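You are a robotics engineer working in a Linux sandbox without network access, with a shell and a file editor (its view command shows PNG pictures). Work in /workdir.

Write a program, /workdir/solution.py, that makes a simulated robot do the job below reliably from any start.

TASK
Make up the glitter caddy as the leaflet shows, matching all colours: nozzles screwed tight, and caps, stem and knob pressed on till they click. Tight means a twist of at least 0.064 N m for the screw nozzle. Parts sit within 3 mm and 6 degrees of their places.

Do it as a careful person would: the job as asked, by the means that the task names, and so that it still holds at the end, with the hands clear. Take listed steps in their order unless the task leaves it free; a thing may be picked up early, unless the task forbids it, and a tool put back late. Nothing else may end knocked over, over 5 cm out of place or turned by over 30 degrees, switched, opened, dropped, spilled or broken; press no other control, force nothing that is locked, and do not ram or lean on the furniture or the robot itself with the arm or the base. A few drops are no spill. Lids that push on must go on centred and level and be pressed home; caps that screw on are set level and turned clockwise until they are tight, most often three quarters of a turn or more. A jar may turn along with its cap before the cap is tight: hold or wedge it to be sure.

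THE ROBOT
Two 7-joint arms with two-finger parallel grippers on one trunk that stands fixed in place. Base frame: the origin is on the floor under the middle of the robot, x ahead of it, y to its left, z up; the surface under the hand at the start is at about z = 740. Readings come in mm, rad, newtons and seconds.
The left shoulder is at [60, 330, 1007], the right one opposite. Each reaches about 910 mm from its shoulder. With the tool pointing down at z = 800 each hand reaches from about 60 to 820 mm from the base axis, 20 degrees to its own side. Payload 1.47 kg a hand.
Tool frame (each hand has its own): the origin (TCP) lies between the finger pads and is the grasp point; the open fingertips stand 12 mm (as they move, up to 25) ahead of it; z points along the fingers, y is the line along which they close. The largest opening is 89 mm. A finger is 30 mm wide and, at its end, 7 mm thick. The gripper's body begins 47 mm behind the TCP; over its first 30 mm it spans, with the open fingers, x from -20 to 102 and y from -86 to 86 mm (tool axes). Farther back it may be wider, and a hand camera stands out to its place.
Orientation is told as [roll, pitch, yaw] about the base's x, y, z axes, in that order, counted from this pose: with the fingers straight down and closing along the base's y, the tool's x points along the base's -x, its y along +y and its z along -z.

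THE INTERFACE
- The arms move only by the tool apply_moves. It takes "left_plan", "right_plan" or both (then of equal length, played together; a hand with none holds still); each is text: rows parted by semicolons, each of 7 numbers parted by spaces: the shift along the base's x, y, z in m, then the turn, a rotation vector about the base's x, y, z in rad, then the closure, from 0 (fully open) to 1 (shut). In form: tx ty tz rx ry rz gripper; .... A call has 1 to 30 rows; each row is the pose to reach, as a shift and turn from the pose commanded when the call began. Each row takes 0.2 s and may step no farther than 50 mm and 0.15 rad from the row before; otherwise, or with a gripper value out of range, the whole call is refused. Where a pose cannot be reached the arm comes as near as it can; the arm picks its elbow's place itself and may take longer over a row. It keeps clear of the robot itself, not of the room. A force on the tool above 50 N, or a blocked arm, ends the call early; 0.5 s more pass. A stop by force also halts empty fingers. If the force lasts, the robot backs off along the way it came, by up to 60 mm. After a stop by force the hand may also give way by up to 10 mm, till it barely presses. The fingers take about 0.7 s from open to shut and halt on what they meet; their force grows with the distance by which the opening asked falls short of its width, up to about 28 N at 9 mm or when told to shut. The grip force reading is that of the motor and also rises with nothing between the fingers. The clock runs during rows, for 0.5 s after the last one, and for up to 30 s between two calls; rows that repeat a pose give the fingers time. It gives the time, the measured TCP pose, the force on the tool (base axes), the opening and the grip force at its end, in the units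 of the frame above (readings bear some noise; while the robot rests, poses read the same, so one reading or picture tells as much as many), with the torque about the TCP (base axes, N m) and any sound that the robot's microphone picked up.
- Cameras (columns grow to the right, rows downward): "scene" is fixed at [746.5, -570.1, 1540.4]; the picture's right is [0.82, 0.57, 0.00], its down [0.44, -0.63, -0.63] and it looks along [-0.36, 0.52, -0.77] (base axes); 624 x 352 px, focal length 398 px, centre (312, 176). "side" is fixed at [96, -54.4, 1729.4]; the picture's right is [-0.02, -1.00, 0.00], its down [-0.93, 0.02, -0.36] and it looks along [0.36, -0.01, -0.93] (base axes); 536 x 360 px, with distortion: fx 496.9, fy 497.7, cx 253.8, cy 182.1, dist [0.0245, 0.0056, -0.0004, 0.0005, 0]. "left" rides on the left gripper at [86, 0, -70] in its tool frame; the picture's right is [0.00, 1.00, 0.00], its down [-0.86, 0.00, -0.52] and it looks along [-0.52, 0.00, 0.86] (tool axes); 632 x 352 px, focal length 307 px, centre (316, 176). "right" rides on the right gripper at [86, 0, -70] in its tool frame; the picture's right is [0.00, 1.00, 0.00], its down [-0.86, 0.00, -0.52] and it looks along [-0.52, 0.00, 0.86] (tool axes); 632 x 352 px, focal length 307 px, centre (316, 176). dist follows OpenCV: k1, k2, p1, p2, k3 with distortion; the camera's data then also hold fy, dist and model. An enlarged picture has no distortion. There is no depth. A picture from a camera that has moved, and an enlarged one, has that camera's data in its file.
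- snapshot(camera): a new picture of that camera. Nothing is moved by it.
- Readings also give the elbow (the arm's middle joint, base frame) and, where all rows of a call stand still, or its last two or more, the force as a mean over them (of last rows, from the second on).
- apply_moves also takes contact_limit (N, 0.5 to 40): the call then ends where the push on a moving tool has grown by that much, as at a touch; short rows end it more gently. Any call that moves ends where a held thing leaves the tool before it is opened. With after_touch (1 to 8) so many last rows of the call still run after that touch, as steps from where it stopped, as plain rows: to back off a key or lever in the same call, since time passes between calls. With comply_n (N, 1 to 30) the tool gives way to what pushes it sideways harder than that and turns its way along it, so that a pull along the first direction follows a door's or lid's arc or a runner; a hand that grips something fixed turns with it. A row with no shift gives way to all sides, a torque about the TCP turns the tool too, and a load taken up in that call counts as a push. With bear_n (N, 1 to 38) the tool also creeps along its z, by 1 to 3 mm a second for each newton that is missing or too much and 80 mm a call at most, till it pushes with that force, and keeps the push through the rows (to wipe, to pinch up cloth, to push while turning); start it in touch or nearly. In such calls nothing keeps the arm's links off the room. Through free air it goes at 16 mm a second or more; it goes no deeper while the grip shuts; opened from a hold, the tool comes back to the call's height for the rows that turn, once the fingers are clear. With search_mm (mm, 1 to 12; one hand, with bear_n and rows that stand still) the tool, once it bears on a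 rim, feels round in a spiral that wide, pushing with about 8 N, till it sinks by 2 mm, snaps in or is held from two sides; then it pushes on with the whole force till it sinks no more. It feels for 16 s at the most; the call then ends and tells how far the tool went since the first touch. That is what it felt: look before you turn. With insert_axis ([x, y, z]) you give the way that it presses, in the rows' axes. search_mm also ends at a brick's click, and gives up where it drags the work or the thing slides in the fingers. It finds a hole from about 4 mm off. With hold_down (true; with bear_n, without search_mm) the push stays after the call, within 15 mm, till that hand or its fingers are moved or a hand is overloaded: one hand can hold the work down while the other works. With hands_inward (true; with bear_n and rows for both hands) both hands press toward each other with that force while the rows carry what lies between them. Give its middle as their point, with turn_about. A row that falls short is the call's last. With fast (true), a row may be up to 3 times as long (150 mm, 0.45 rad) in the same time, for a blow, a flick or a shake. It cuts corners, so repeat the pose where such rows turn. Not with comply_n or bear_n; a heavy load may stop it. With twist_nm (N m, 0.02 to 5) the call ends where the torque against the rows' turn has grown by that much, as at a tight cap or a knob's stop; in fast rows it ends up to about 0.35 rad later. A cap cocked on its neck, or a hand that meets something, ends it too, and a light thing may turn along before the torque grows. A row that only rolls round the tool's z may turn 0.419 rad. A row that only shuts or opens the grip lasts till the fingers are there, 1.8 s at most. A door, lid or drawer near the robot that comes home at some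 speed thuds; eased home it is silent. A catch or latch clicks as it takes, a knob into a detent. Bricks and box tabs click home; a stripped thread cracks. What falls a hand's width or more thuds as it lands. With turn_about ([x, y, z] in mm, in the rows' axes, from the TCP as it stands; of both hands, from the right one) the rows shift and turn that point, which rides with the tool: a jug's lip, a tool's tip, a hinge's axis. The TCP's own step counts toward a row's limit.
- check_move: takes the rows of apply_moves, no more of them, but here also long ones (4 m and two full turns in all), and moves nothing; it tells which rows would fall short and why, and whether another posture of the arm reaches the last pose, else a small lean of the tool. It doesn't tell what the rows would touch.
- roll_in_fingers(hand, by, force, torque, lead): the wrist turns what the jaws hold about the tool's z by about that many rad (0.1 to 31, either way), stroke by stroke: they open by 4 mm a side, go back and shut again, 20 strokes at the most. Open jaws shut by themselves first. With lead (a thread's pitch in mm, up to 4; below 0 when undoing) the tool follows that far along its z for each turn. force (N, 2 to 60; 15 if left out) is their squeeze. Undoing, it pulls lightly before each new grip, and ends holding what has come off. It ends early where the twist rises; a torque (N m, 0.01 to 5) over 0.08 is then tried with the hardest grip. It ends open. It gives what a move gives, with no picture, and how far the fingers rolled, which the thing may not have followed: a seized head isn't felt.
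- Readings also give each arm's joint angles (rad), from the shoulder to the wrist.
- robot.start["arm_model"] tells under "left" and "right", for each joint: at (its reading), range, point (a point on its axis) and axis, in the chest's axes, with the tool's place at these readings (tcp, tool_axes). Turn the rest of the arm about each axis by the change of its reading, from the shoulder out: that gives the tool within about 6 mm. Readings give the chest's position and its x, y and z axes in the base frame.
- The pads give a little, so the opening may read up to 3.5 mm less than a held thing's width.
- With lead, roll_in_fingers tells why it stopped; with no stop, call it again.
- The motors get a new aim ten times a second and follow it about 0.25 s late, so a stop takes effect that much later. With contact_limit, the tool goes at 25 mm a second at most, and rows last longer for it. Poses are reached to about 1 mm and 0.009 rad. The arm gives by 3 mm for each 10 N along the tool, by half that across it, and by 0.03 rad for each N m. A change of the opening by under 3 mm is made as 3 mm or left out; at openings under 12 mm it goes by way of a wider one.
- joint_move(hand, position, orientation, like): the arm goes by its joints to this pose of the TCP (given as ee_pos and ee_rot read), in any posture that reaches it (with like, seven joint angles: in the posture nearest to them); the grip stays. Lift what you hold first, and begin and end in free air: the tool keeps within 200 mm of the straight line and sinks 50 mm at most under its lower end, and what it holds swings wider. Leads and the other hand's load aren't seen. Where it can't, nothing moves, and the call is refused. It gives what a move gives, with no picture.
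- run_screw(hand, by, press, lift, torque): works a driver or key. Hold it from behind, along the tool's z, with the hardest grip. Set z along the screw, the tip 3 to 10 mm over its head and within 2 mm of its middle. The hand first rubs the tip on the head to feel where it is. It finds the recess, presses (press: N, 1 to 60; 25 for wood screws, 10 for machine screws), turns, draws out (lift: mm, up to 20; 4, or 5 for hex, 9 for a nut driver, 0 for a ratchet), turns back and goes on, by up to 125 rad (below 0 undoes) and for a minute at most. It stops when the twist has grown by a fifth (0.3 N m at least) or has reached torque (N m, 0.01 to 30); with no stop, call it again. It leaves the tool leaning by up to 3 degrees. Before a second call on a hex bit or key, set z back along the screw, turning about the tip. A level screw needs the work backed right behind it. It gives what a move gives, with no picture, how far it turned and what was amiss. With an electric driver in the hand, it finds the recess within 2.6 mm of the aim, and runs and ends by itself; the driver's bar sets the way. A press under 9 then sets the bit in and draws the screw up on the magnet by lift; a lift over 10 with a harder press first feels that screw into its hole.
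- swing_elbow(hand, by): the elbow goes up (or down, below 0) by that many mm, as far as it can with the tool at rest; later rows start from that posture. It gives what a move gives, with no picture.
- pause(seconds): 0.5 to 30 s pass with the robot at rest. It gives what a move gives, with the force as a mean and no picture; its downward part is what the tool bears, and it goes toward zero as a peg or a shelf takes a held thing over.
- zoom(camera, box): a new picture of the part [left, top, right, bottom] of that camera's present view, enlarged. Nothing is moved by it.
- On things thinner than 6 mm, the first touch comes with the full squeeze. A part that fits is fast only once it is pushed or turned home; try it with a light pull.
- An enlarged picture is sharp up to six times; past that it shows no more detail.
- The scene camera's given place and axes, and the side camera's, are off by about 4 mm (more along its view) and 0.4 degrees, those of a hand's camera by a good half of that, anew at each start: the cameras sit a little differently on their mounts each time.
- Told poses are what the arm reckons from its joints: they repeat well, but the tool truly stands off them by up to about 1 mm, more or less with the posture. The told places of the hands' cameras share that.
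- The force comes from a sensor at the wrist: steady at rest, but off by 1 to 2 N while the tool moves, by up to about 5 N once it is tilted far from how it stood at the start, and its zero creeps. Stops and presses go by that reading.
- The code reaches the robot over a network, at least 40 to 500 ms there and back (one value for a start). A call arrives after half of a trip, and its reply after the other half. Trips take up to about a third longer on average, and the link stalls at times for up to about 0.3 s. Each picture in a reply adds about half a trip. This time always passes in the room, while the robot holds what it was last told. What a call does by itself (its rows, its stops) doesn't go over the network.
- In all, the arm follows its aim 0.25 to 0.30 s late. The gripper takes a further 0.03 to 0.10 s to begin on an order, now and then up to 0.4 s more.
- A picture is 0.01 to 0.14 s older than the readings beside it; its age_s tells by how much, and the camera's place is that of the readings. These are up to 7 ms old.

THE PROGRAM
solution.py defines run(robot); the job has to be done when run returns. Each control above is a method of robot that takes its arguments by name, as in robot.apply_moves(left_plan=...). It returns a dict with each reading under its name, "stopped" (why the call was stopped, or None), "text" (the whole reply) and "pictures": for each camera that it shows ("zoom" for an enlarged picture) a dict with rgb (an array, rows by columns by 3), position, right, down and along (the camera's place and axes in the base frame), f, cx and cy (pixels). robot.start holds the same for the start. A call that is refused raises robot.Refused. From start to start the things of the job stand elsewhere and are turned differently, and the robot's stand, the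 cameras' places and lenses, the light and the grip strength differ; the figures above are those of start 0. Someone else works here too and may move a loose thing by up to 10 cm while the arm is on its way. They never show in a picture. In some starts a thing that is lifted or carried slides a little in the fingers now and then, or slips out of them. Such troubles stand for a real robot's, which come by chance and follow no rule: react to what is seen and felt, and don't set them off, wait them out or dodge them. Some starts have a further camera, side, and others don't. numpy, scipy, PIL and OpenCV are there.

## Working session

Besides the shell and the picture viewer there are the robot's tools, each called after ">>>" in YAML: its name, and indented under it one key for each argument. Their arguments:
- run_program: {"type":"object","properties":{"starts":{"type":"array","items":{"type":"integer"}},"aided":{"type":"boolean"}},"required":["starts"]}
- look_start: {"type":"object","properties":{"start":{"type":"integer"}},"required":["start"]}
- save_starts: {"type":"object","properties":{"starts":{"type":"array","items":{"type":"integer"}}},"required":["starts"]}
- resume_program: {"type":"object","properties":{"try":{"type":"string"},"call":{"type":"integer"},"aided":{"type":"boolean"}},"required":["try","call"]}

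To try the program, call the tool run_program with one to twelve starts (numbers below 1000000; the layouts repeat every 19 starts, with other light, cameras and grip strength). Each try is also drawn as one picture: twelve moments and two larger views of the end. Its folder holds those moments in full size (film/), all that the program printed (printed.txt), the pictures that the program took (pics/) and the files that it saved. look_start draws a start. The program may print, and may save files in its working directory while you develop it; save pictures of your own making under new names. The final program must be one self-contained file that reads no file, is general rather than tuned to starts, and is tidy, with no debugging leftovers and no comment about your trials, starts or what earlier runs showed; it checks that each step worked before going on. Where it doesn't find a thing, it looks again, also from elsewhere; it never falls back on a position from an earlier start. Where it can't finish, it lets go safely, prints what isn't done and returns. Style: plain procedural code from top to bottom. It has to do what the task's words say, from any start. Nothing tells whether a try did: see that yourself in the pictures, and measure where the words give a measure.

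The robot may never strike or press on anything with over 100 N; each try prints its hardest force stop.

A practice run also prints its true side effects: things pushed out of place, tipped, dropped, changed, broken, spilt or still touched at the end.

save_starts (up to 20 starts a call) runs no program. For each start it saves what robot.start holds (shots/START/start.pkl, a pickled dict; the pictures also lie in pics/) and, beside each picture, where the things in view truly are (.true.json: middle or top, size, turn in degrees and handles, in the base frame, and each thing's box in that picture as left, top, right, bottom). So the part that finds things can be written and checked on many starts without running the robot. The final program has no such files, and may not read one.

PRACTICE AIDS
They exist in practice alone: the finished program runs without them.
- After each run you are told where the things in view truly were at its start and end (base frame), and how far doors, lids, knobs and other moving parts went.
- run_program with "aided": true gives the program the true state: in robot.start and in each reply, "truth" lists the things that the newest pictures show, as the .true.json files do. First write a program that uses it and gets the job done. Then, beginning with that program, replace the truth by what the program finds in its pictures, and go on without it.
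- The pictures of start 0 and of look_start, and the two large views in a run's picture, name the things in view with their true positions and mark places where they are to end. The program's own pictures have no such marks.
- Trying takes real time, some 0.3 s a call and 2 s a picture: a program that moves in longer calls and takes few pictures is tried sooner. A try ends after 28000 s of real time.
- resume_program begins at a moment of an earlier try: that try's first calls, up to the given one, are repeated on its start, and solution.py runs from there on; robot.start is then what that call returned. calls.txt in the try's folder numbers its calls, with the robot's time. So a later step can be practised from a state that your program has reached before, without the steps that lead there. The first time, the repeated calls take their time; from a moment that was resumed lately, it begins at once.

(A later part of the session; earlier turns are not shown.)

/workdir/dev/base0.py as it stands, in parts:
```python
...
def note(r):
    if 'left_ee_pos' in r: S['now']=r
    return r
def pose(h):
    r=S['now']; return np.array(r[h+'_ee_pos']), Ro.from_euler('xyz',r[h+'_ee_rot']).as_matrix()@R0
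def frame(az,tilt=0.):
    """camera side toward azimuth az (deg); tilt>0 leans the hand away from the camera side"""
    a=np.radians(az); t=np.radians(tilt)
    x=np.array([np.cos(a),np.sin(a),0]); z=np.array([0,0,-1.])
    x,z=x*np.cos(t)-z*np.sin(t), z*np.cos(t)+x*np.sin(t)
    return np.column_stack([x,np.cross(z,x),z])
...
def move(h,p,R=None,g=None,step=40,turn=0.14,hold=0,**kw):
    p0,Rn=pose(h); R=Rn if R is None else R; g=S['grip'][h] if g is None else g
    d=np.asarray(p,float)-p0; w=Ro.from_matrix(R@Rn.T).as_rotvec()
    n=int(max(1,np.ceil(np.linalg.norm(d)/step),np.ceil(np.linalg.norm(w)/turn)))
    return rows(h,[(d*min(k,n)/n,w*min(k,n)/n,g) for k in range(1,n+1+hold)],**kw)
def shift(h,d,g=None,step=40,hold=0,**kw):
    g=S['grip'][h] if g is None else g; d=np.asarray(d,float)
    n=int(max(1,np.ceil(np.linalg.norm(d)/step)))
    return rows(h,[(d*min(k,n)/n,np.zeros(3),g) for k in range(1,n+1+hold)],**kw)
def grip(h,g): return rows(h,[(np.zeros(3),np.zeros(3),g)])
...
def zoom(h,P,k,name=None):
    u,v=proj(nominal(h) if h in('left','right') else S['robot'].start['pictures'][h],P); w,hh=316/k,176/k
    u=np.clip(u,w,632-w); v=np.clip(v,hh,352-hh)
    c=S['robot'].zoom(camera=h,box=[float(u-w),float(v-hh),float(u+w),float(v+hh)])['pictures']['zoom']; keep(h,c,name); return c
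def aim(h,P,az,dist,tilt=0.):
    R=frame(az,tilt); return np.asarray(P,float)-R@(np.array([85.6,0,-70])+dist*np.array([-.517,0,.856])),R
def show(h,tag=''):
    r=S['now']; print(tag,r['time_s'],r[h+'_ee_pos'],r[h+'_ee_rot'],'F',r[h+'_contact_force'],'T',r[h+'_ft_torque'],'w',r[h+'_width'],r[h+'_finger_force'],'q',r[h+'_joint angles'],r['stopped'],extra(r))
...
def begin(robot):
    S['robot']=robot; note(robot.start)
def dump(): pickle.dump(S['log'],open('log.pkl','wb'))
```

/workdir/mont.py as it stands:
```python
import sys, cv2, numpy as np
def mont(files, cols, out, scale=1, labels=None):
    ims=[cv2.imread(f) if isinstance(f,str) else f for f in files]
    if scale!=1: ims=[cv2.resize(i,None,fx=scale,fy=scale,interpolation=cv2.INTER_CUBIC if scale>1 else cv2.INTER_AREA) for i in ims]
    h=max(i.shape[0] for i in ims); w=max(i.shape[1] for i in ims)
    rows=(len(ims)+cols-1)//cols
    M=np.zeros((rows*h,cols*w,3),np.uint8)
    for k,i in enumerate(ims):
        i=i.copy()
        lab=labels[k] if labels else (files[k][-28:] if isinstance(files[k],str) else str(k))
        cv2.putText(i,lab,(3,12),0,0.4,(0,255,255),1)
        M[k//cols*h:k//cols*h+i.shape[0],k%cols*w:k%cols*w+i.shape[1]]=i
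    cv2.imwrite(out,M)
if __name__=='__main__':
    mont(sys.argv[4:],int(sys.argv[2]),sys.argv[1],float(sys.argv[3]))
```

View /workdir/v/a.png

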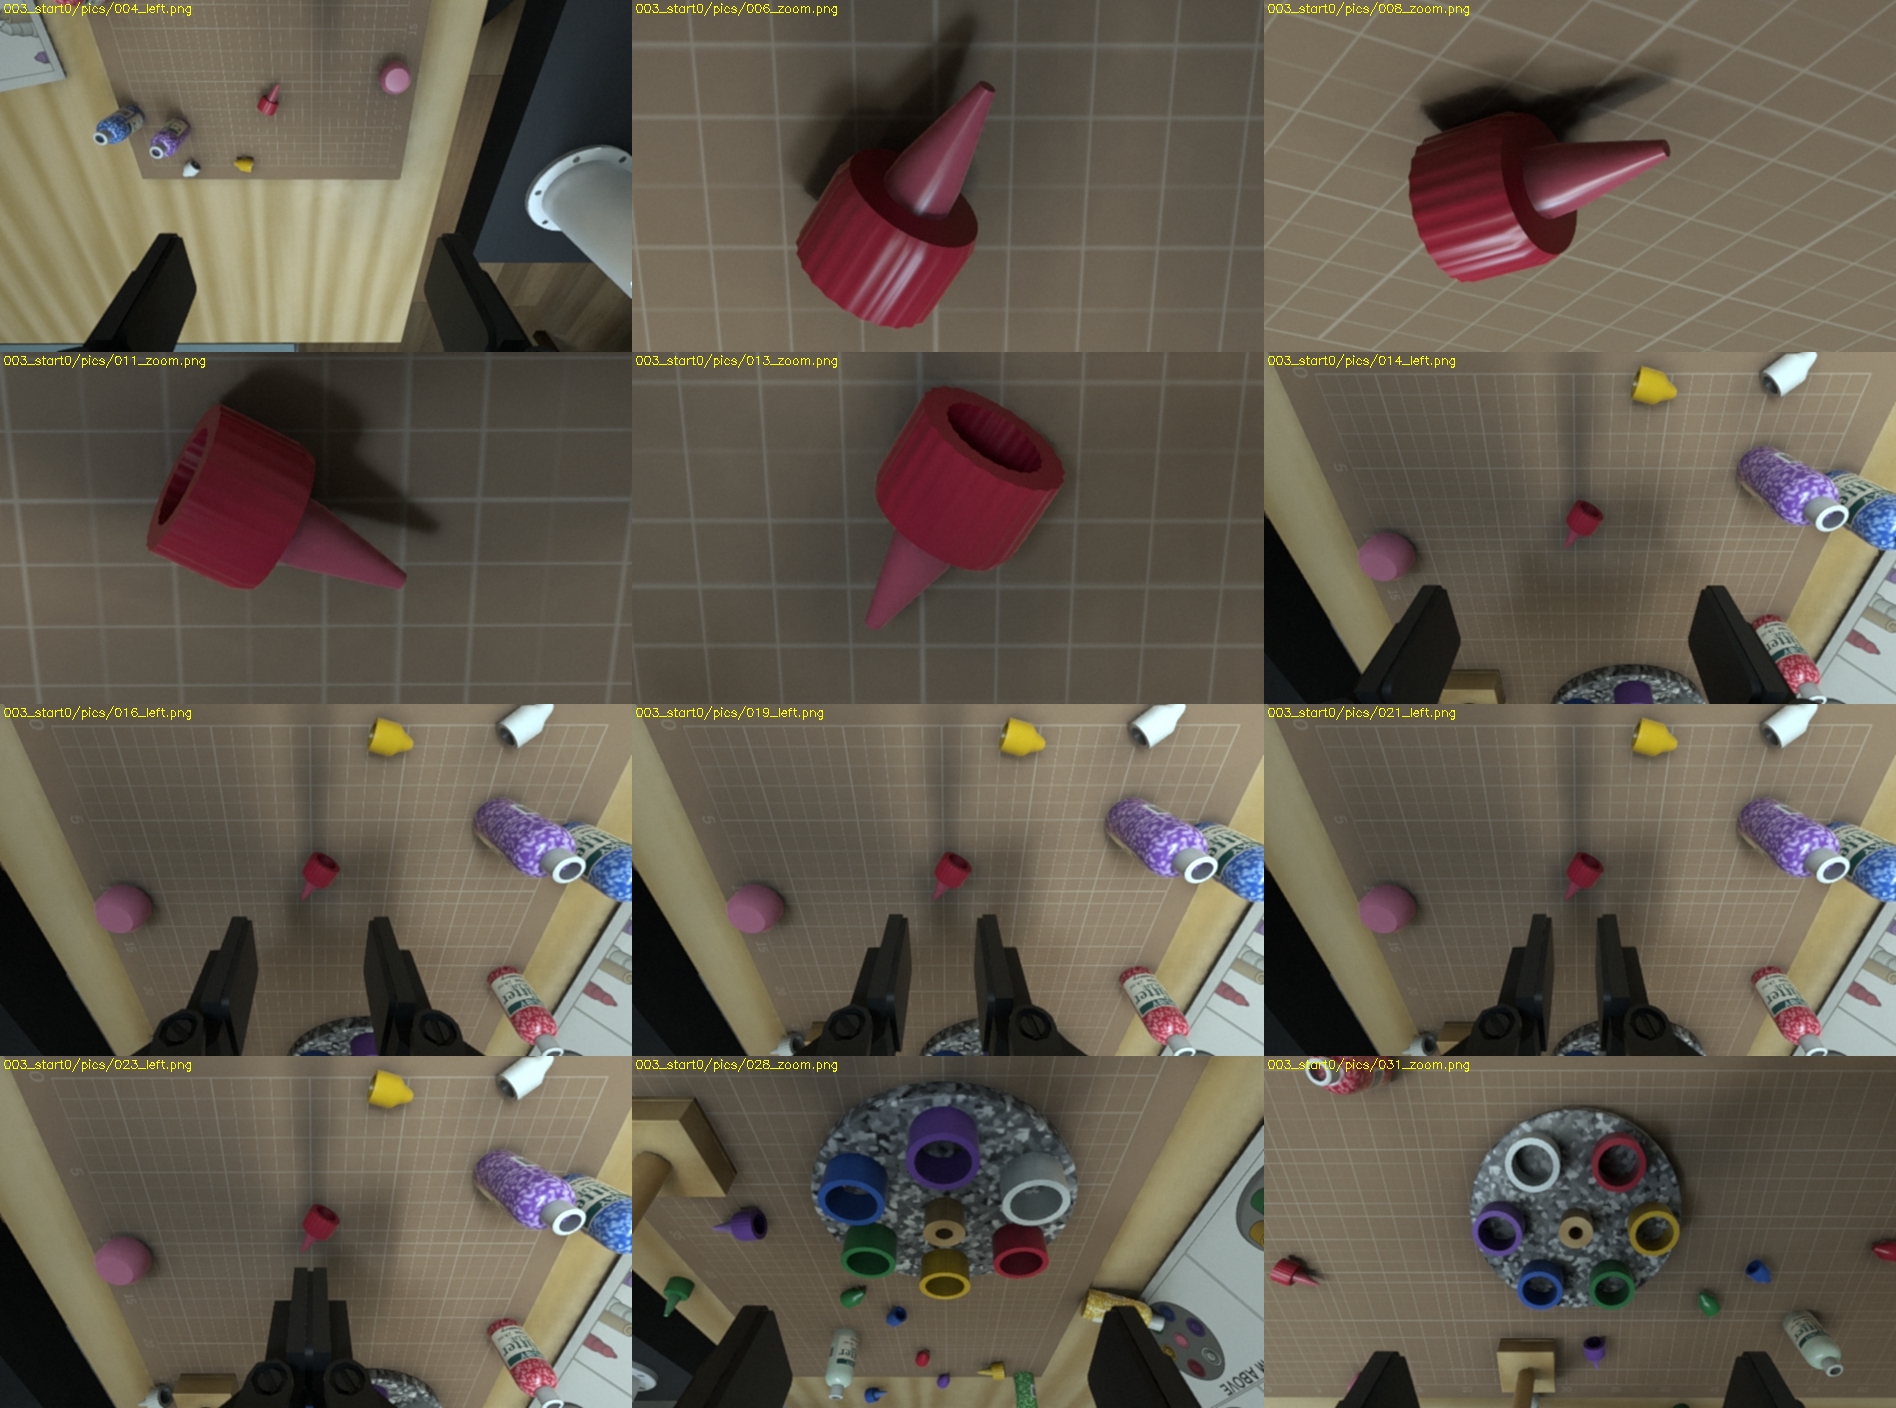

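```bash
cd /workdir; grep -E "joint angles|elbow" runs/003_start0/printed.txt | head -8; cat runs/003_start0/calls.txt | head -8; cat > dev/k.py <<'E'
import pickle, numpy as np
from scipy.spatial.transform import Rotation as Ro
np.set_printoptions(precision=3,suppress=True,linewidth=200)
def fk(m,q):
    R=np.eye(3); t=np.zeros(3); pts=[];ax=[]
    for j in range(7):
        a=np.array(m['axis'][j]); a/=np.linalg.norm(a); p=np.array(m['point'][j])
        pts.append(R@p+t); ax.append(R@a)
        Q=Ro.from_rotvec(a*(q[j]-m['at'][j])).as_matrix()
        t=t+R@(p-Q@p); R=R@Q
    return R@m['tcp']+t, R@np.array(m['tool_axes']).T, np.array(pts), np.array(ax)
if __name__=='__main__':
    d=pickle.load(open('shots/0/start.pkl','rb'))
    for h in('left','right'):
        p,R,pts,ax=fk(d['arm_model'][h],np.zeros(7)); print(h,p,R); print(np.c_[pts,ax])
    for s in range(19):
        d=pickle.load(open(f'shots/{s}/start.pkl','rb')); print(s,d['left_joint angles'],d['left_ee_pos'],d['right_joint angles'],d['right_ee_pos'])
    L=pickle.load(open('runs/003_start0/log.pkl','rb'))
    for c in L:
        p,R=c['tool']; print(c['name'],R.T@(c['position']-p),R.T@c['along'],R.T@c['right'],c['f'],c['cx'],c['cy'])
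E
python3 dev/k.py
```

```text
left_joint angles: [0.618, -0.389, -0.222, 2.32, -0.086, 1.204, -1.124]
left_elbow: [15.0, 376.1, 1298.1]
right_joint angles: [1.297, -0.759, -0.703, 2.124, -0.463, 1.639, -2.429]
right_elbow: [46.0, -505.0, 1247.1]
left_joint angles: [0.618, -0.387, -0.222, 2.318, -0.086, 1.204, -1.126]
left_elbow: [15.0, 376.1, 1298.1]
right_joint angles: [0.993, -1.223, -0.648, 2.391, -0.628, 1.836, 0.552]
right_elbow: [-56.1, -565.9, 1146.2]
1 2.5 s joint_move
2 6.6 s joint_move
3 6.7 s snapshot
4 8.2 s apply_moves
5 8.3 s zoom
6 10.2 s apply_moves
7 10.3 s zoom
8 12.8 s apply_moves
left [-40.858 329.907 882.253] [[-1.  0.  0.]
 [-0. -1.  0.]
 [ 0.  0.  1.]]
[[ 60.    330.      0.      0.      0.     -1.   ]
 [ 60.    330.      0.     -0.      1.      0.   ]
 [ 60.005 329.973 292.999  -0.     -0.     -1.   ]
 [112.535 330.025 292.97   -0.      1.     -0.   ]
 [ 35.083 330.063 635.461  -0.     -0.     -1.   ]
 [ 35.083 330.063 635.461  -0.      1.     -0.   ]
 [-40.886 329.964 732.453  -0.     -0.     -1.   ]]
right [ -40.927 -329.926  882.291] [[-1. -0. -0.]
 [ 0. -1.  0.]
 [-0.  0.  1.]]
[[  60.    -330.       0.       0.       0.       1.   ]
 [  60.    -330.       0.      -0.       1.       0.   ]
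 [  60.032 -329.96   293.01     0.       0.       1.   ]
 [ 112.514 -330.057  293.007   -0.       1.      -0.   ]
 [  35.036 -329.982  635.544   -0.       0.       1.   ]
 [  35.036 -329.982  635.544   -0.       1.      -0.   ]
 [ -40.956 -329.937  732.49    -0.       0.       1.   ]]
0 [1.03, -0.188, -0.503, 1.953, -0.093, 1.354, -2.587] [443.6, 132.4, 1058.9] [1.297, -0.759, -0.703, 2.124, -0.463, 1.639, -2.429] [381.2, -262.0, 1091.9]
1 [1.307, -0.347, -0.862, 2.096, -0.272, 1.288, -2.588] [453.7, 199.8, 1023.5] [1.061, -0.415, -0.391, 2.094, -0.155, 1.435, -2.419] [369.0, -131.5, 1077.5]
2 [1.061, -0.353, -0.38, 2.084, -0.129, 1.389, -2.421] [375.5, 112.2, 1065.3] [-1.768, -0.49, 1.468, 1.815, 0.492, 1.4, 2.733] [542.8, -344.1, 1031.7]
3 [0.925, -0.429, -0.475, 2.035, -0.192, 1.492, -2.637] [409.4, 216.6, 1095.4] [1.058, -0.379, -0.377, 2.044, -0.138, 1.454, -2.421] [372.0, -121.4, 1086.6]
4 [0.597, -0.122, 0.12, 1.808, 0.016, 1.457, -2.424] [389.1, 36.1, 1094.9] [-1.051, -0.264, 0.824, 2.155, 0.208, 1.175, 2.815] [477.0, -394.0, 990.0]
5 [0.627, -0.129, 0.089, 1.815, 0.012, 1.457, -2.428] [388.9, 39.2, 1094.8] [-1.038, -0.548, 0.67, 2.185, 0.333, 1.41, 2.641] [414.7, -394.0, 1049.9]
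6 [0.66, -0.374, -0.283, 2.238, -0.106, 1.265, -2.716] [412.7, 209.2, 1021.8] [1.433, -0.511, -0.843, 2.093, -0.375, 1.415, -2.419] [422.3, -188.0, 1051.5]
7 [1.318, -0.49, -0.972, 2.136, -0.414, 1.319, -2.627] [459.8, 267.6, 1016.6] [0.822, -0.148, -0.325, 2.122, -0.052, 1.161, -2.623] [443.5, -130.9, 991.7]
8 [0.7, -0.157, 0.002, 1.84, 0.002, 1.459, -2.436] [388.4, 51.7, 1096.1] [1.325, -0.7, -0.735, 2.115, -0.447, 1.583, -2.428] [392.9, -245.0, 1083.3]
9 [1.372, -0.503, -0.977, 2.201, -0.431, 1.267, -2.546] [449.3, 241.4, 996.2] [1.688, -0.548, -1.171, 2.096, -0.518, 1.314, -2.421] [468.4, -207.0, 999.9]
10 [0.703, -0.22, -0.232, 2.018, -0.052, 1.337, -2.655] [436.7, 151.6, 1053.8] [1.03, -0.461, -0.375, 2.107, -0.164, 1.47, -2.435] [362.7, -147.6, 1085.4]
11 [1.677, -0.785, -1.005, 2.047, -0.641, 1.585, -2.314] [440.1, 235.5, 1053.3] [0.824, -0.154, -0.319, 2.066, -0.051, 1.222, -2.618] [444.1, -128.2, 1013.0]
12 [0.099, 0.099, 0.442, 1.878, -0.045, 1.175, -2.585] [493.5, 80.3, 986.8] [1.089, -0.524, -0.805, 2.103, -0.374, 1.431, -2.731] [441.4, -305.5, 1055.4]
13 [1.295, -0.311, -0.742, 2.012, -0.213, 1.367, -2.519] [435.8, 155.5, 1055.3] [1.075, -0.422, -0.602, 2.154, -0.241, 1.349, -2.573] [417.0, -200.4, 1043.5]
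14 [0.609, 0.051, 0.236, 1.651, -0.012, 1.44, -2.293] [390.0, -36.4, 1082.8] [-1.203, -0.426, 0.579, 2.086, 0.23, 1.422, 2.442] [394.7, -504.9, 1069.4]
15 [0.698, -0.213, -0.232, 2.072, -0.051, 1.276, -2.655] [437.3, 151.2, 1032.7] [1.241, -0.45, -0.843, 2.231, -0.351, 1.243, -2.573] [437.4, -228.3, 997.0]
16 [-1.628, -0.457, 1.422, 1.894, 0.464, 1.344, 2.808] [532.5, 316.9, 1017.6] [0.977, -0.178, -0.456, 1.95, -0.08, 1.354, -2.594] [444.1, -130.6, 1058.7]
17 [0.672, -0.346, -0.274, 2.166, -0.096, 1.311, -2.704] [417.9, 199.1, 1039.6] [1.457, -0.454, -0.841, 1.986, -0.335, 1.475, -2.438] [428.4, -176.3, 1078.8]
18 [0.714, -0.127, -0.202, 2.03, -0.026, 1.236, -2.618] [446.8, 119.4, 1018.5] [1.367, -0.602, -0.775, 2.087, -0.408, 1.517, -2.431] [408.5, -217.8, 1075.3]
high [ 85.883  -0.071 -70.357] [-0.518 -0.001  0.855] [-0.001  1.     0.001] 307.3 316.0 176.0
nozzle [ 85.688   0.389 -70.657] [-0.518 -0.003  0.855] [-0.002  1.     0.002] 1536.5 315.5 181.0
nozzle [ 85.527   0.513 -70.111] [-0.518 -0.003  0.855] [-0.002  1.     0.002] 1536.5 317.5 180.0
nozzle [ 85.26   -0.114 -70.272] [-0.516 -0.002  0.857] [-0.003  1.     0.   ] 1536.5 314.0 177.5
nozzle [ 86.112  -0.086 -70.542] [-0.517  0.     0.856] [-0.002  1.    -0.002] 1536.5 314.5 172.0
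open [ 85.914  -0.087 -71.043] [-0.517  0.     0.856] [-0.003  1.    -0.002] 307.3 316.0 176.0
g0.5 [ 85.711  -0.526 -70.342] [-0.517  0.001  0.856] [-0.     1.    -0.002] 307.3 316.0 176.0
g0.7 [ 85.712  -0.426 -70.342] [-0.517  0.001  0.856] [-0.     1.    -0.002] 307.3 316.0 176.0
g0.8 [ 85.711  -0.526 -70.342] [-0.517  0.001  0.856] [-0.     1.    -0.002] 307.3 316.0 176.0
g1.0 [ 85.711  -0.526 -70.342] [-0.517  0.001  0.856] [-0.     1.    -0.002] 307.3 316.0 176.0
caddy [ 85.562  -0.254 -70.393] [-0.517  0.     0.856] [-0.  1. -0.] 399.4 315.4 175.4
caddy [ 85.7    -0.177 -70.5  ] [-0.517  0.     0.856] [ 0.  1. -0.] 399.4 314.8 221.0
```

```bash
cd /workdir; cat > dev/ortho.py <<'E'
import pickle, numpy as np, cv2, sys
sys.path.insert(0,'/workdir')
from mont import mont
def ortho(c,z=746,x0=100,x1=950,y0=-550,y1=650,res=2.0):
    X,Y=np.meshgrid(np.arange(x1,x0,-res),np.arange(y1,y0,-res),indexing='ij')
    d=np.stack([X,Y,np.full_like(X,z)],-1)-c['position']; w=d@c['along']
    u=c['cx']+c['f']*(d@c['right'])/w; v=c['cy']+c['f']*(d@c['down'])/w
    im=cv2.remap(c['rgb'][...,::-1].copy(),u.astype('f4'),v.astype('f4'),cv2.INTER_LINEAR)
    for x in range(200,950,200): cv2.line(im,(0,int((x1-x)/res)),(12,int((x1-x)/res)),(0,255,0),1)
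    for y in range(-400,650,200): cv2.line(im,(int((y1-y)/res),im.shape[0]-12),(int((y1-y)/res),im.shape[0]),(0,255,0),1)
    return im
if __name__=='__main__':
    ims=[ortho(pickle.load(open(f'shots/{s}/start.pkl','rb'))['pictures']['side'],res=2.6) for s in range(19)]
    mont(ims,4,'v/a.png')
E
python3 dev/ortho.py
```

```text
(no output)
```

View /workdir/v/a.png

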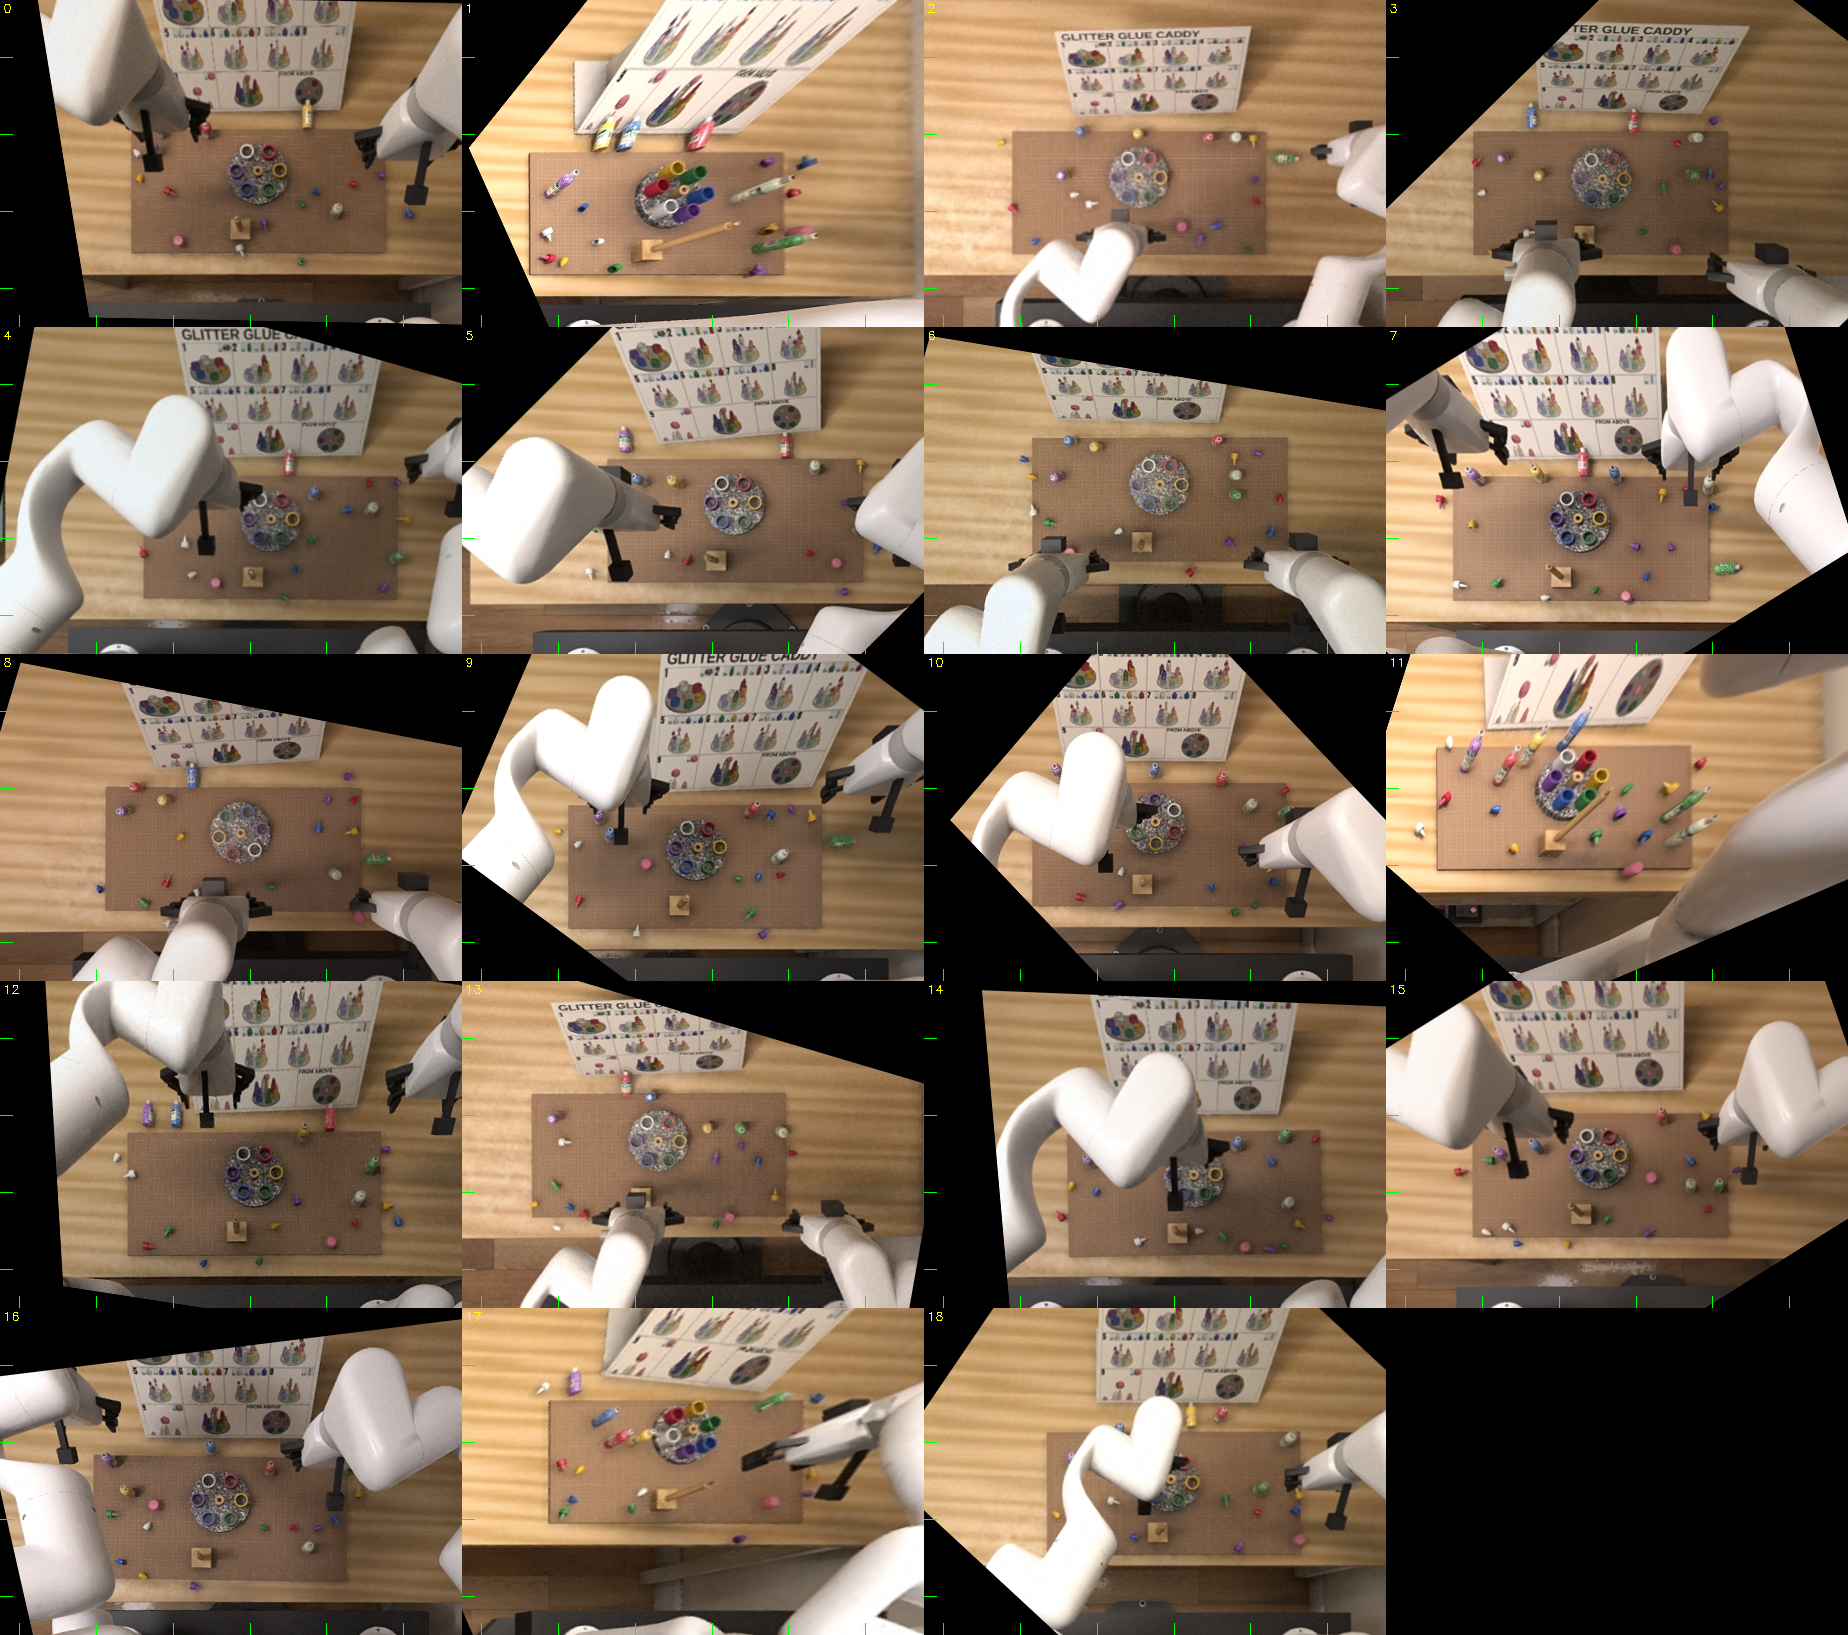

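```bash
cd /workdir; cat > dev/e2.py <<'E'
def run(robot):
    begin(robot)
    h='left'
    note(robot.joint_move(hand=h,position=[400,200,1000],orientation=[0,0,np.pi],like=[0.4,0,0,1.9,0,1.3,0.3]))
    note(robot.joint_move(hand='right',position=[300,-330,1080],orientation=[0,0,np.pi],like=[0,-0.5,0,1.9,0,1.5,0])); show('right')
    C=[491,-16,778]
    def view(P,az,tilt,dist,k,name,lift=True):
        p,R=aim(h,P,az,dist,tilt)
        p0,Rn=pose(h)
        move(h,[p[0],p[1],max(p[2],920)],R) if lift else None
        move(h,p,R,hold=3); show(h,name)
        c=zoom(h,P,k,name); q,Q=c['tool']; print('    ',Q.T@(c['position']-q),Q.T@c['along'],Q.T@c['right'])
        if lift and p[2]<915: move(h,[p[0],p[1],920],R)
    for az,tilt,dist in ((0,20,260),(60,0,260),(120,30,260),(170,0,260),(90,-20,260),(0,0,300),(-60,20,260),(-120,0,260),(-90,30,260),(-45,0,220)):
        view(C,az,tilt,dist,1.6,'caddy')
    move(h,[440,150,920],frame(0),hold=2)
    for g in (0,0.5,0.7,0.8,1.0):
        grip(h,g); shift(h,[0,0,0],hold=1)
        p,R=pose(h)
        zoom(h,p+R@[5,0,15],2 if g<0.4 else 3,f'fing{g}')
    move(h,[440,130,790],hold=2); show(h)
    shift(h,[0,0,-30],step=2,contact_limit=3); show(h,'touch')
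    note(robot.pause(seconds=0.5)); show(h,'pause')
    shift(h,[0,0,100]); grip(h,0)
    for P,name,k,views in (([548,245,777],'bottle',2.6,((90,-35),(150,-20),(0,10))),([481,288,753],'cap',6,((90,-20),(20,30),(-90,0),(170,25))),([318,190,757],'knob',6,((90,-30),(0,30),(-60,0))),([352,30,800],'stem',1.5,((90,-35),(30,-10),(140,-10)))):
        for az,tilt in views: view(P,az,tilt,200,k,name)
    dump()
E
cat dev/base0.py dev/e2.py > solution.py; python3 - <<'E'
import pickle,numpy as np
c=pickle.load(open('runs/003_start0/log.pkl','rb'))[0]
def back(c,u,v,z):
    d=c['along']+c['right']*(u-c['cx'])/c['f']+c['down']*(v-c['cy'])/c['f']; return c['position']+d*(z-c['position'][2])/d[2]
print(back(c,394,77,758))
c=pickle.load(open('runs/003_start0/log.pkl','rb'))[-1]
print(back(c,1527-1264,1362-1056,762))
E
```

```text
[322.0225746  187.02924364 758.        ]
[356.05745648  32.14657217 762.        ]
```

```bash
cd /workdir; sed -i 's/\[318,190,757\]/[322,187,757]/; s/\[352,30,800\]/[356,32,810]/' dev/e2.py; cat dev/base0.py dev/e2.py > solution.py
```

```text
(no output)
```

>>> run_program:
  starts: [0]

```text
start 0: the program ran to its end; ended at 133 s after 107 calls; force stops 0; side effects: none; picture: runs/004_start0/film.png
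truly, at the start (base frame, mm): cup caddy middle [491.0, -16.0, 762.0], turned -90.0 degrees; glitter bottle middle [594.0, 112.0, 777.0], turned -176.0 degrees; glitter bottle middle [639.0, -142.0, 761.0], turned -38.0 degrees; glitter bottle middle [586.0, -334.0, 777.0], turned -15.0 degrees; glitter bottle middle [596.0, 231.0, 777.0], turned -152.0 degrees; glitter bottle middle [548.0, 245.0, 777.0], turned 23.0 degrees; glitter bottle middle [391.0, -214.0, 777.0], turned 105.0 degrees; screw nozzle middle [442.0, 208.0, 756.0], turned 49.0 degrees; nozzle cap middle [466.0, -259.0, 753.0], turned 42.0 degrees; screw nozzle middle [542.0, -295.0, 756.0], turned 11.0 degrees; nozzle cap middle [481.0, 288.0, 753.0], turned -3.0 degrees; screw nozzle middle [267.0, -128.0, 755.0], turned -151.0 degrees; nozzle cap middle [416.0, -127.0, 753.0], turned 14.0 degrees; screw nozzle middle [396.0, -402.0, 750.0], turned 120.0 degrees; nozzle cap middle [444.0, -167.0, 753.0], turned -99.0 degrees; screw nozzle middle [357.0, -34.0, 756.0], turned 5.0 degrees
truly, at the end (base frame, mm): cup caddy middle [491.0, -16.0, 762.0], turned -90.0 degrees; glitter bottle middle [594.0, 112.0, 777.0], turned -176.0 degrees; glitter bottle middle [639.0, -142.0, 761.0], turned -38.0 degrees; glitter bottle middle [586.0, -334.0, 777.0], turned -15.0 degrees; glitter bottle middle [596.0, 231.0, 777.0], turned -152.0 degrees; glitter bottle middle [548.0, 245.0, 777.0], turned 23.0 degrees; glitter bottle middle [391.0, -214.0, 777.0], turned 105.0 degrees; screw nozzle middle [442.0, 208.0, 756.0], turned 49.0 degrees; nozzle cap middle [466.0, -259.0, 753.0], turned 42.0 degrees; screw nozzle middle [542.0, -295.0, 756.0], turned 11.0 degrees; nozzle cap middle [481.0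, 288.0, 753.0], turned -3.0 degrees; screw nozzle middle [267.0, -128.0, 755.0], turned -151.0 degrees; nozzle cap middle [416.0, -127.0, 753.0], turned 14.0 degrees; screw nozzle middle [396.0, -402.0, 750.0], turned 120.0 degrees; nozzle cap middle [444.0, -167.0, 753.0], turned -99.0 degrees; screw nozzle middle [357.0, -34.0, 756.0], turned 5.0 degrees
 112.7 [506.6, 283.1, 852.6] [0.001, 0.436, -0.171] F [-0.1, 0.1, 0.4] T [-0.02, -0.04, 0.0] w 88.9 0.0 q [2.44, -0.656, -2.143, 1.789, -0.482, 1.468, -2.827] None []
     [ 85.731   0.003 -70.378] [-0.518  0.002  0.856] [-0.     1.    -0.002]
knob 117.2 [381.1, 261.2, 920.2] [-0.154, -0.222, -1.096] F [-0.4, 0.3, -0.1] T [-0.05, -0.06, 0.01] w 88.9 0.1 q [1.857, -2.018, -0.976, 2.463, -1.236, 2.054, -3.058] None ['left hand out of reach, approached as far as the arm can: row 1 (row 1: joint 2, 7 at its end (1 is at the shoulder); short by 25.0 mm and 0.14 rad)']
     [ 85.796  -0.377 -70.27 ] [-0.517 -0.     0.856] [-0.001  1.    -0.   ]
knob 119.9 [377.2, 257.2, 921.2] [-0.138, -0.211, -1.128] F [-0.3, 0.2, -0.2] T [-0.04, -0.03, 0.0] w 88.9 0.1 q [1.883, -2.019, -0.962, 2.47, -1.236, 2.073, -3.056] None ['left hand out of reach, approached as far as the arm can: row 1 (row 1: joint 2, 7 at its end (1 is at the shoulder); short by 7.0 mm and 0.122 rad)']
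     [ 85.558  -0.166 -70.516] [-0.517  0.001  0.856] [ 0.     1.    -0.001]
knob 122.5 [375.9, 253.6, 922.6] [-0.131, -0.199, -1.157] F [-0.5, 0.3, 0.0] T [-0.05, -0.07, 0.02] w 88.9 0.0 q [1.906, -2.005, -0.956, 2.464, -1.23, 2.082, -3.067] None ['left hand out of reach, approached as far as the arm can: row 1 (row 1: joint 2, 7 at its end (1 is at the shoulder); short by 5.0 mm and 0.14 rad)']
     [ 85.856  -0.37  -70.612] [-0.517 -0.001  0.856] [-0.002  1.    -0.   ]
stem 125.2 [372.4, 239.7, 924.1] [-0.126, -0.22, -1.18] F [-0.6, 0.5, -0.1] T [-0.09, -0.08, 0.02] w 88.9 0.0 q [1.934, -2.019, -0.953, 2.478, -1.237, 2.068, -3.056] None ['left hand out of reach, approached as far as the arm can: row 1 (row 1: joint 2, 7 at its end (1 is at the shoulder); short by 31.0 mm and 0.122 rad)']
     [ 85.896  -0.363 -70.237] [-0.517 -0.001  0.856] [-0.001  1.    -0.   ]
stem 127.9 [371.4, 226.9, 925.5] [-0.124, -0.228, -1.215] F [-0.5, 0.5, 0.1] T [-0.06, -0.07, 0.02] w 88.9 0.0 q [1.963, -2.005, -0.96, 2.477, -1.236, 2.049, -3.063] None ['left hand out of reach, approached as far as the arm can: row 1 (row 1: joint 2, 7 at its end (1 is at the shoulder); short by 15.0 mm and 0.122 rad)']
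     [ 85.973  -0.093 -70.369] [-0.517 -0.001  0.856] [-0.002  1.     0.   ]
stem 132.0 [329.2, 54.5, 906.8] [-0.002, -0.175, -0.7] F [-0.4, 0.2, 0.4] T [-0.02, -0.06, 0.01] w 88.9 0.1 q [2.365, -1.463, -1.162, 2.477, -1.33, 1.641, -2.105] None []
     [ 85.992   0.066 -70.347] [-0.517 -0.     0.856] [-0.001  1.    -0.001]
```

```bash
cd /workdir; cut -c1-230 runs/004_start0/printed.txt | head -36; cat > dev/showlog.py <<'E'
import sys,pickle; sys.path.insert(0,'/workdir')
from mont import mont
L=pickle.load(open(sys.argv[1]+'/log.pkl','rb'))
idx=eval(sys.argv[2]) if len(sys.argv)>2 else range(len(L))
idx=[i for i in idx if i<len(L)]
mont([L[i]['rgb'][...,::-1] for i in idx],int(sys.argv[3]) if len(sys.argv)>3 else 3,'v/a.png',float(sys.argv[4]) if len(sys.argv)>4 else 1,[f"{i} {L[i]['name']}" for i in idx])
E
python3 dev/showlog.py runs/004_start0 "[0,4]+list(range(10,23))+[27]" 3
```

```text
 7.9 [300.3, -329.6, 1079.7] [0.002, -0.002, -3.138] F [0.2, 0.0, -0.1] T [0.0, 0.03, 0.0] w 88.9 0.3 q [0.41, -0.85, -0.241, 2.372, -0.182, 1.607, 0.241] None []
caddy 11.4 [484.7, -15.2, 937.6] [0.004, 0.349, -3.136] F [-0.4, 0.2, -0.1] T [-0.02, -0.06, -0.01] w 88.9 0.0 q [0.358, 0.134, 0.407, 2.063, -0.435, 0.74, 1.051] None []
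     [ 85.498  -0.204 -70.303] [-0.516 -0.001  0.856] [-0.001  1.     0.   ]
caddy 15.2 [515.9, 25.7, 930.4] [-0.005, 0.0, -2.095] F [-0.3, 0.0, 0.0] T [-0.01, -0.05, 0.0] w 88.9 0.0 q [0.326, 0.305, 0.297, 1.772, -0.098, 1.084, 1.703] None []
     [ 85.982  -0.278 -70.399] [-0.517  0.     0.856] [0. 1. 0.]
caddy 18.7 [507.4, -40.2, 933.7] [-0.011, 0.499, -1.101] F [0.5, 0.0, 0.4] T [-0.03, 0.04, 0.03] w 88.9 0.0 q [0.75, 1.098, 0.065, 0.435, -0.222, 2.086, 2.773] None ['left hand out of reach, approached as far as the arm can: row 1
     [ 85.759  -0.072 -70.454] [-0.516  0.     0.857] [-0.001  1.    -0.001]
caddy 22.6 [442.8, -8.3, 930.6] [0.002, 0.002, -0.171] F [0.1, 0.1, 0.0] T [-0.01, 0.01, 0.0] w 88.9 0.0 q [1.922, 0.934, -1.606, 1.868, 0.944, 1.424, 3.061] None []
     [ 85.893   0.148 -70.228] [-0.518 -0.     0.855] [-0.002  1.    -0.001]
caddy 27.3 [490.5, 82.4, 904.4] [0.0, -0.346, -1.569] F [-0.5, 0.1, -0.4] T [-0.03, -0.08, 0.03] w 88.9 0.1 q [1.733, 0.469, -1.452, 2.136, 0.955, 1.061, 1.349] None []
     [ 85.598  -0.512 -70.402] [-0.517 -0.001  0.856] [-0.002  1.    -0.   ]
caddy 32.9 [560.5, -16.1, 964.7] [0.002, -0.003, -3.138] F [-0.1, 0.2, 0.0] T [-0.02, -0.02, -0.01] w 88.9 0.1 q [1.26, 0.695, -0.981, 1.365, 0.576, 1.382, 0.286] None []
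     [ 85.49    0.148 -70.257] [-0.517 -0.002  0.856] [-0.001  1.     0.002]
caddy 36.7 [487.8, -10.9, 937.9] [0.002, 0.351, 2.092] F [-0.6, 0.0, -0.3] T [-0.01, -0.09, 0.02] w 88.9 0.0 q [1.546, 0.152, -0.934, 2.121, 0.442, 0.649, -0.73] None []
     [ 85.74   -0.103 -70.093] [-0.517 -0.002  0.856] [-0.001  1.     0.001]
caddy 40.6 [466.6, -59.0, 930.3] [0.0, -0.007, 1.052] F [-0.1, 0.1, 0.2] T [-0.01, -0.02, 0.0] w 88.9 0.1 q [1.407, 0.445, -0.766, 1.696, 0.328, 1.136, -1.541] None []
     [ 85.689   0.08  -70.402] [-0.517  0.     0.856] [-0.  1. -0.]
caddy 44.0 [491.2, 18.3, 933.9] [0.0, 0.529, 1.573] F [-0.7, 0.0, -0.3] T [-0.02, -0.1, 0.05] w 88.9 0.1 q [1.236, 0.145, -0.785, 2.11, 0.806, 0.841, -1.627] None []
     [ 85.5     0.184 -70.369] [-0.518 -0.001  0.856] [-0.001  1.    -0.   ]
caddy 47.7 [510.4, -35.6, 896.5] [0.003, -0.003, 2.352] F [0.0, -0.1, 0.2] T [0.01, 0.0, 0.0] w 88.9 0.0 q [1.384, 0.611, -0.888, 1.649, 0.517, 1.136, -0.431] None []
     [ 85.419  -0.077 -70.457] [-0.517 -0.     0.856] [-0.  1.  0.]
 64.0 [440.1, 129.6, 789.7] [0.002, 0.0, -3.138] F [0.0, 0.1, 0.0] T [-0.02, -0.01, 0.0] w 0.0 20.0 q [1.531, 0.37, -1.023, 2.37, 0.543, 0.644, 0.093] None []
touch 67.1 [440.4, 129.4, 770.5] [0.002, 0.002, -3.138] F [-0.1, 0.0, 0.3] T [-0.01, -0.01, 0.0] w 0.0 20.4 q [1.459, 0.421, -0.937, 2.365, 0.616, 0.607, 0.042] stopped in row 12 (left hand): the force on the tool changed by as mu
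pause 68.2 [440.4, 129.5, 770.5] [0.002, 0.002, -3.138] F [-0.2, 0.0, 0.3] T [-0.01, -0.02, 0.0] w 0.0 20.4 q [1.459, 0.419, -0.937, 2.365, 0.616, 0.607, 0.042] None []
bottle 75.6 [547.1, 317.7, 849.5] [-0.002, -0.609, -1.567] F [-0.9, 0.1, -0.3] T [-0.04, -0.11, 0.08] w 88.9 0.1 q [0.723, 0.599, -1.089, 2.0, 1.119, 1.396, 0.681] None []
     [ 85.626  -0.321 -70.569] [-0.517 -0.     0.856] [-0.002  1.    -0.001]
bottle 80.7 [503.4, 270.6, 866.6] [0.0, -0.346, -0.529] F [-0.6, 0.4, -0.1] T [-0.06, -0.1, 0.0] w 88.9 0.1 q [1.731, 0.738, -1.7, 2.454, 1.29, 0.911, 1.801] None []
     [ 85.985  -0.09  -70.435] [-0.518 -0.001  0.856] [-0.002  1.     0.   ]
bottle 88.2 [547.8, 244.6, 879.9] [0.002, 0.173, 3.14] F [-0.4, 0.5, -0.1] T [-0.07, -0.07, -0.01] w 88.9 0.1 q [1.457, 0.347, -1.311, 2.231, 0.483, 0.7, -0.168] None []
     [ 85.564  -0.075 -70.22 ] [-0.517 -0.002  0.856] [-0.002  1.     0.001]
cap 94.1 [480.9, 339.1, 841.9] [0.0, -0.351, -1.573] F [-0.7, 0.2, -0.2] T [-0.05, -0.1, 0.04] w 88.9 0.0 q [1.14, 0.394, -1.367, 2.3, 0.867, 1.059, 0.782] None []
     [ 85.732  -0.031 -70.368] [-0.516 -0.001  0.856] [-0.001  1.     0.001]
cap 99.9 [448.3, 275.6, 849.5] [0.002, 0.522, -2.791] F [-0.5, 0.3, 0.3] T [-0.04, -0.05, -0.04] w 88.9 0.1 q [2.206, 0.595, -1.7, 2.777, 1.049, 0.206, -0.075] None []
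     [ 85.458  -0.036 -70.706] [-0.516 -0.001  0.856] [0.    1.    0.001]
cap 106.5 [481.1, 270.0, 854.9] [0.004, -0.004, 1.569] F [-0.1, 0.1, 0.1] T [-0.02, -0.01, -0.01] w 88.9 0.1 q [2.285, -0.044, -2.14, 2.365, -0.058, 0.757, -1.388] None []
     [ 85.62    0.527 -70.341] [-0.517 -0.002  0.856] [-0.001  1.     0.002]
```

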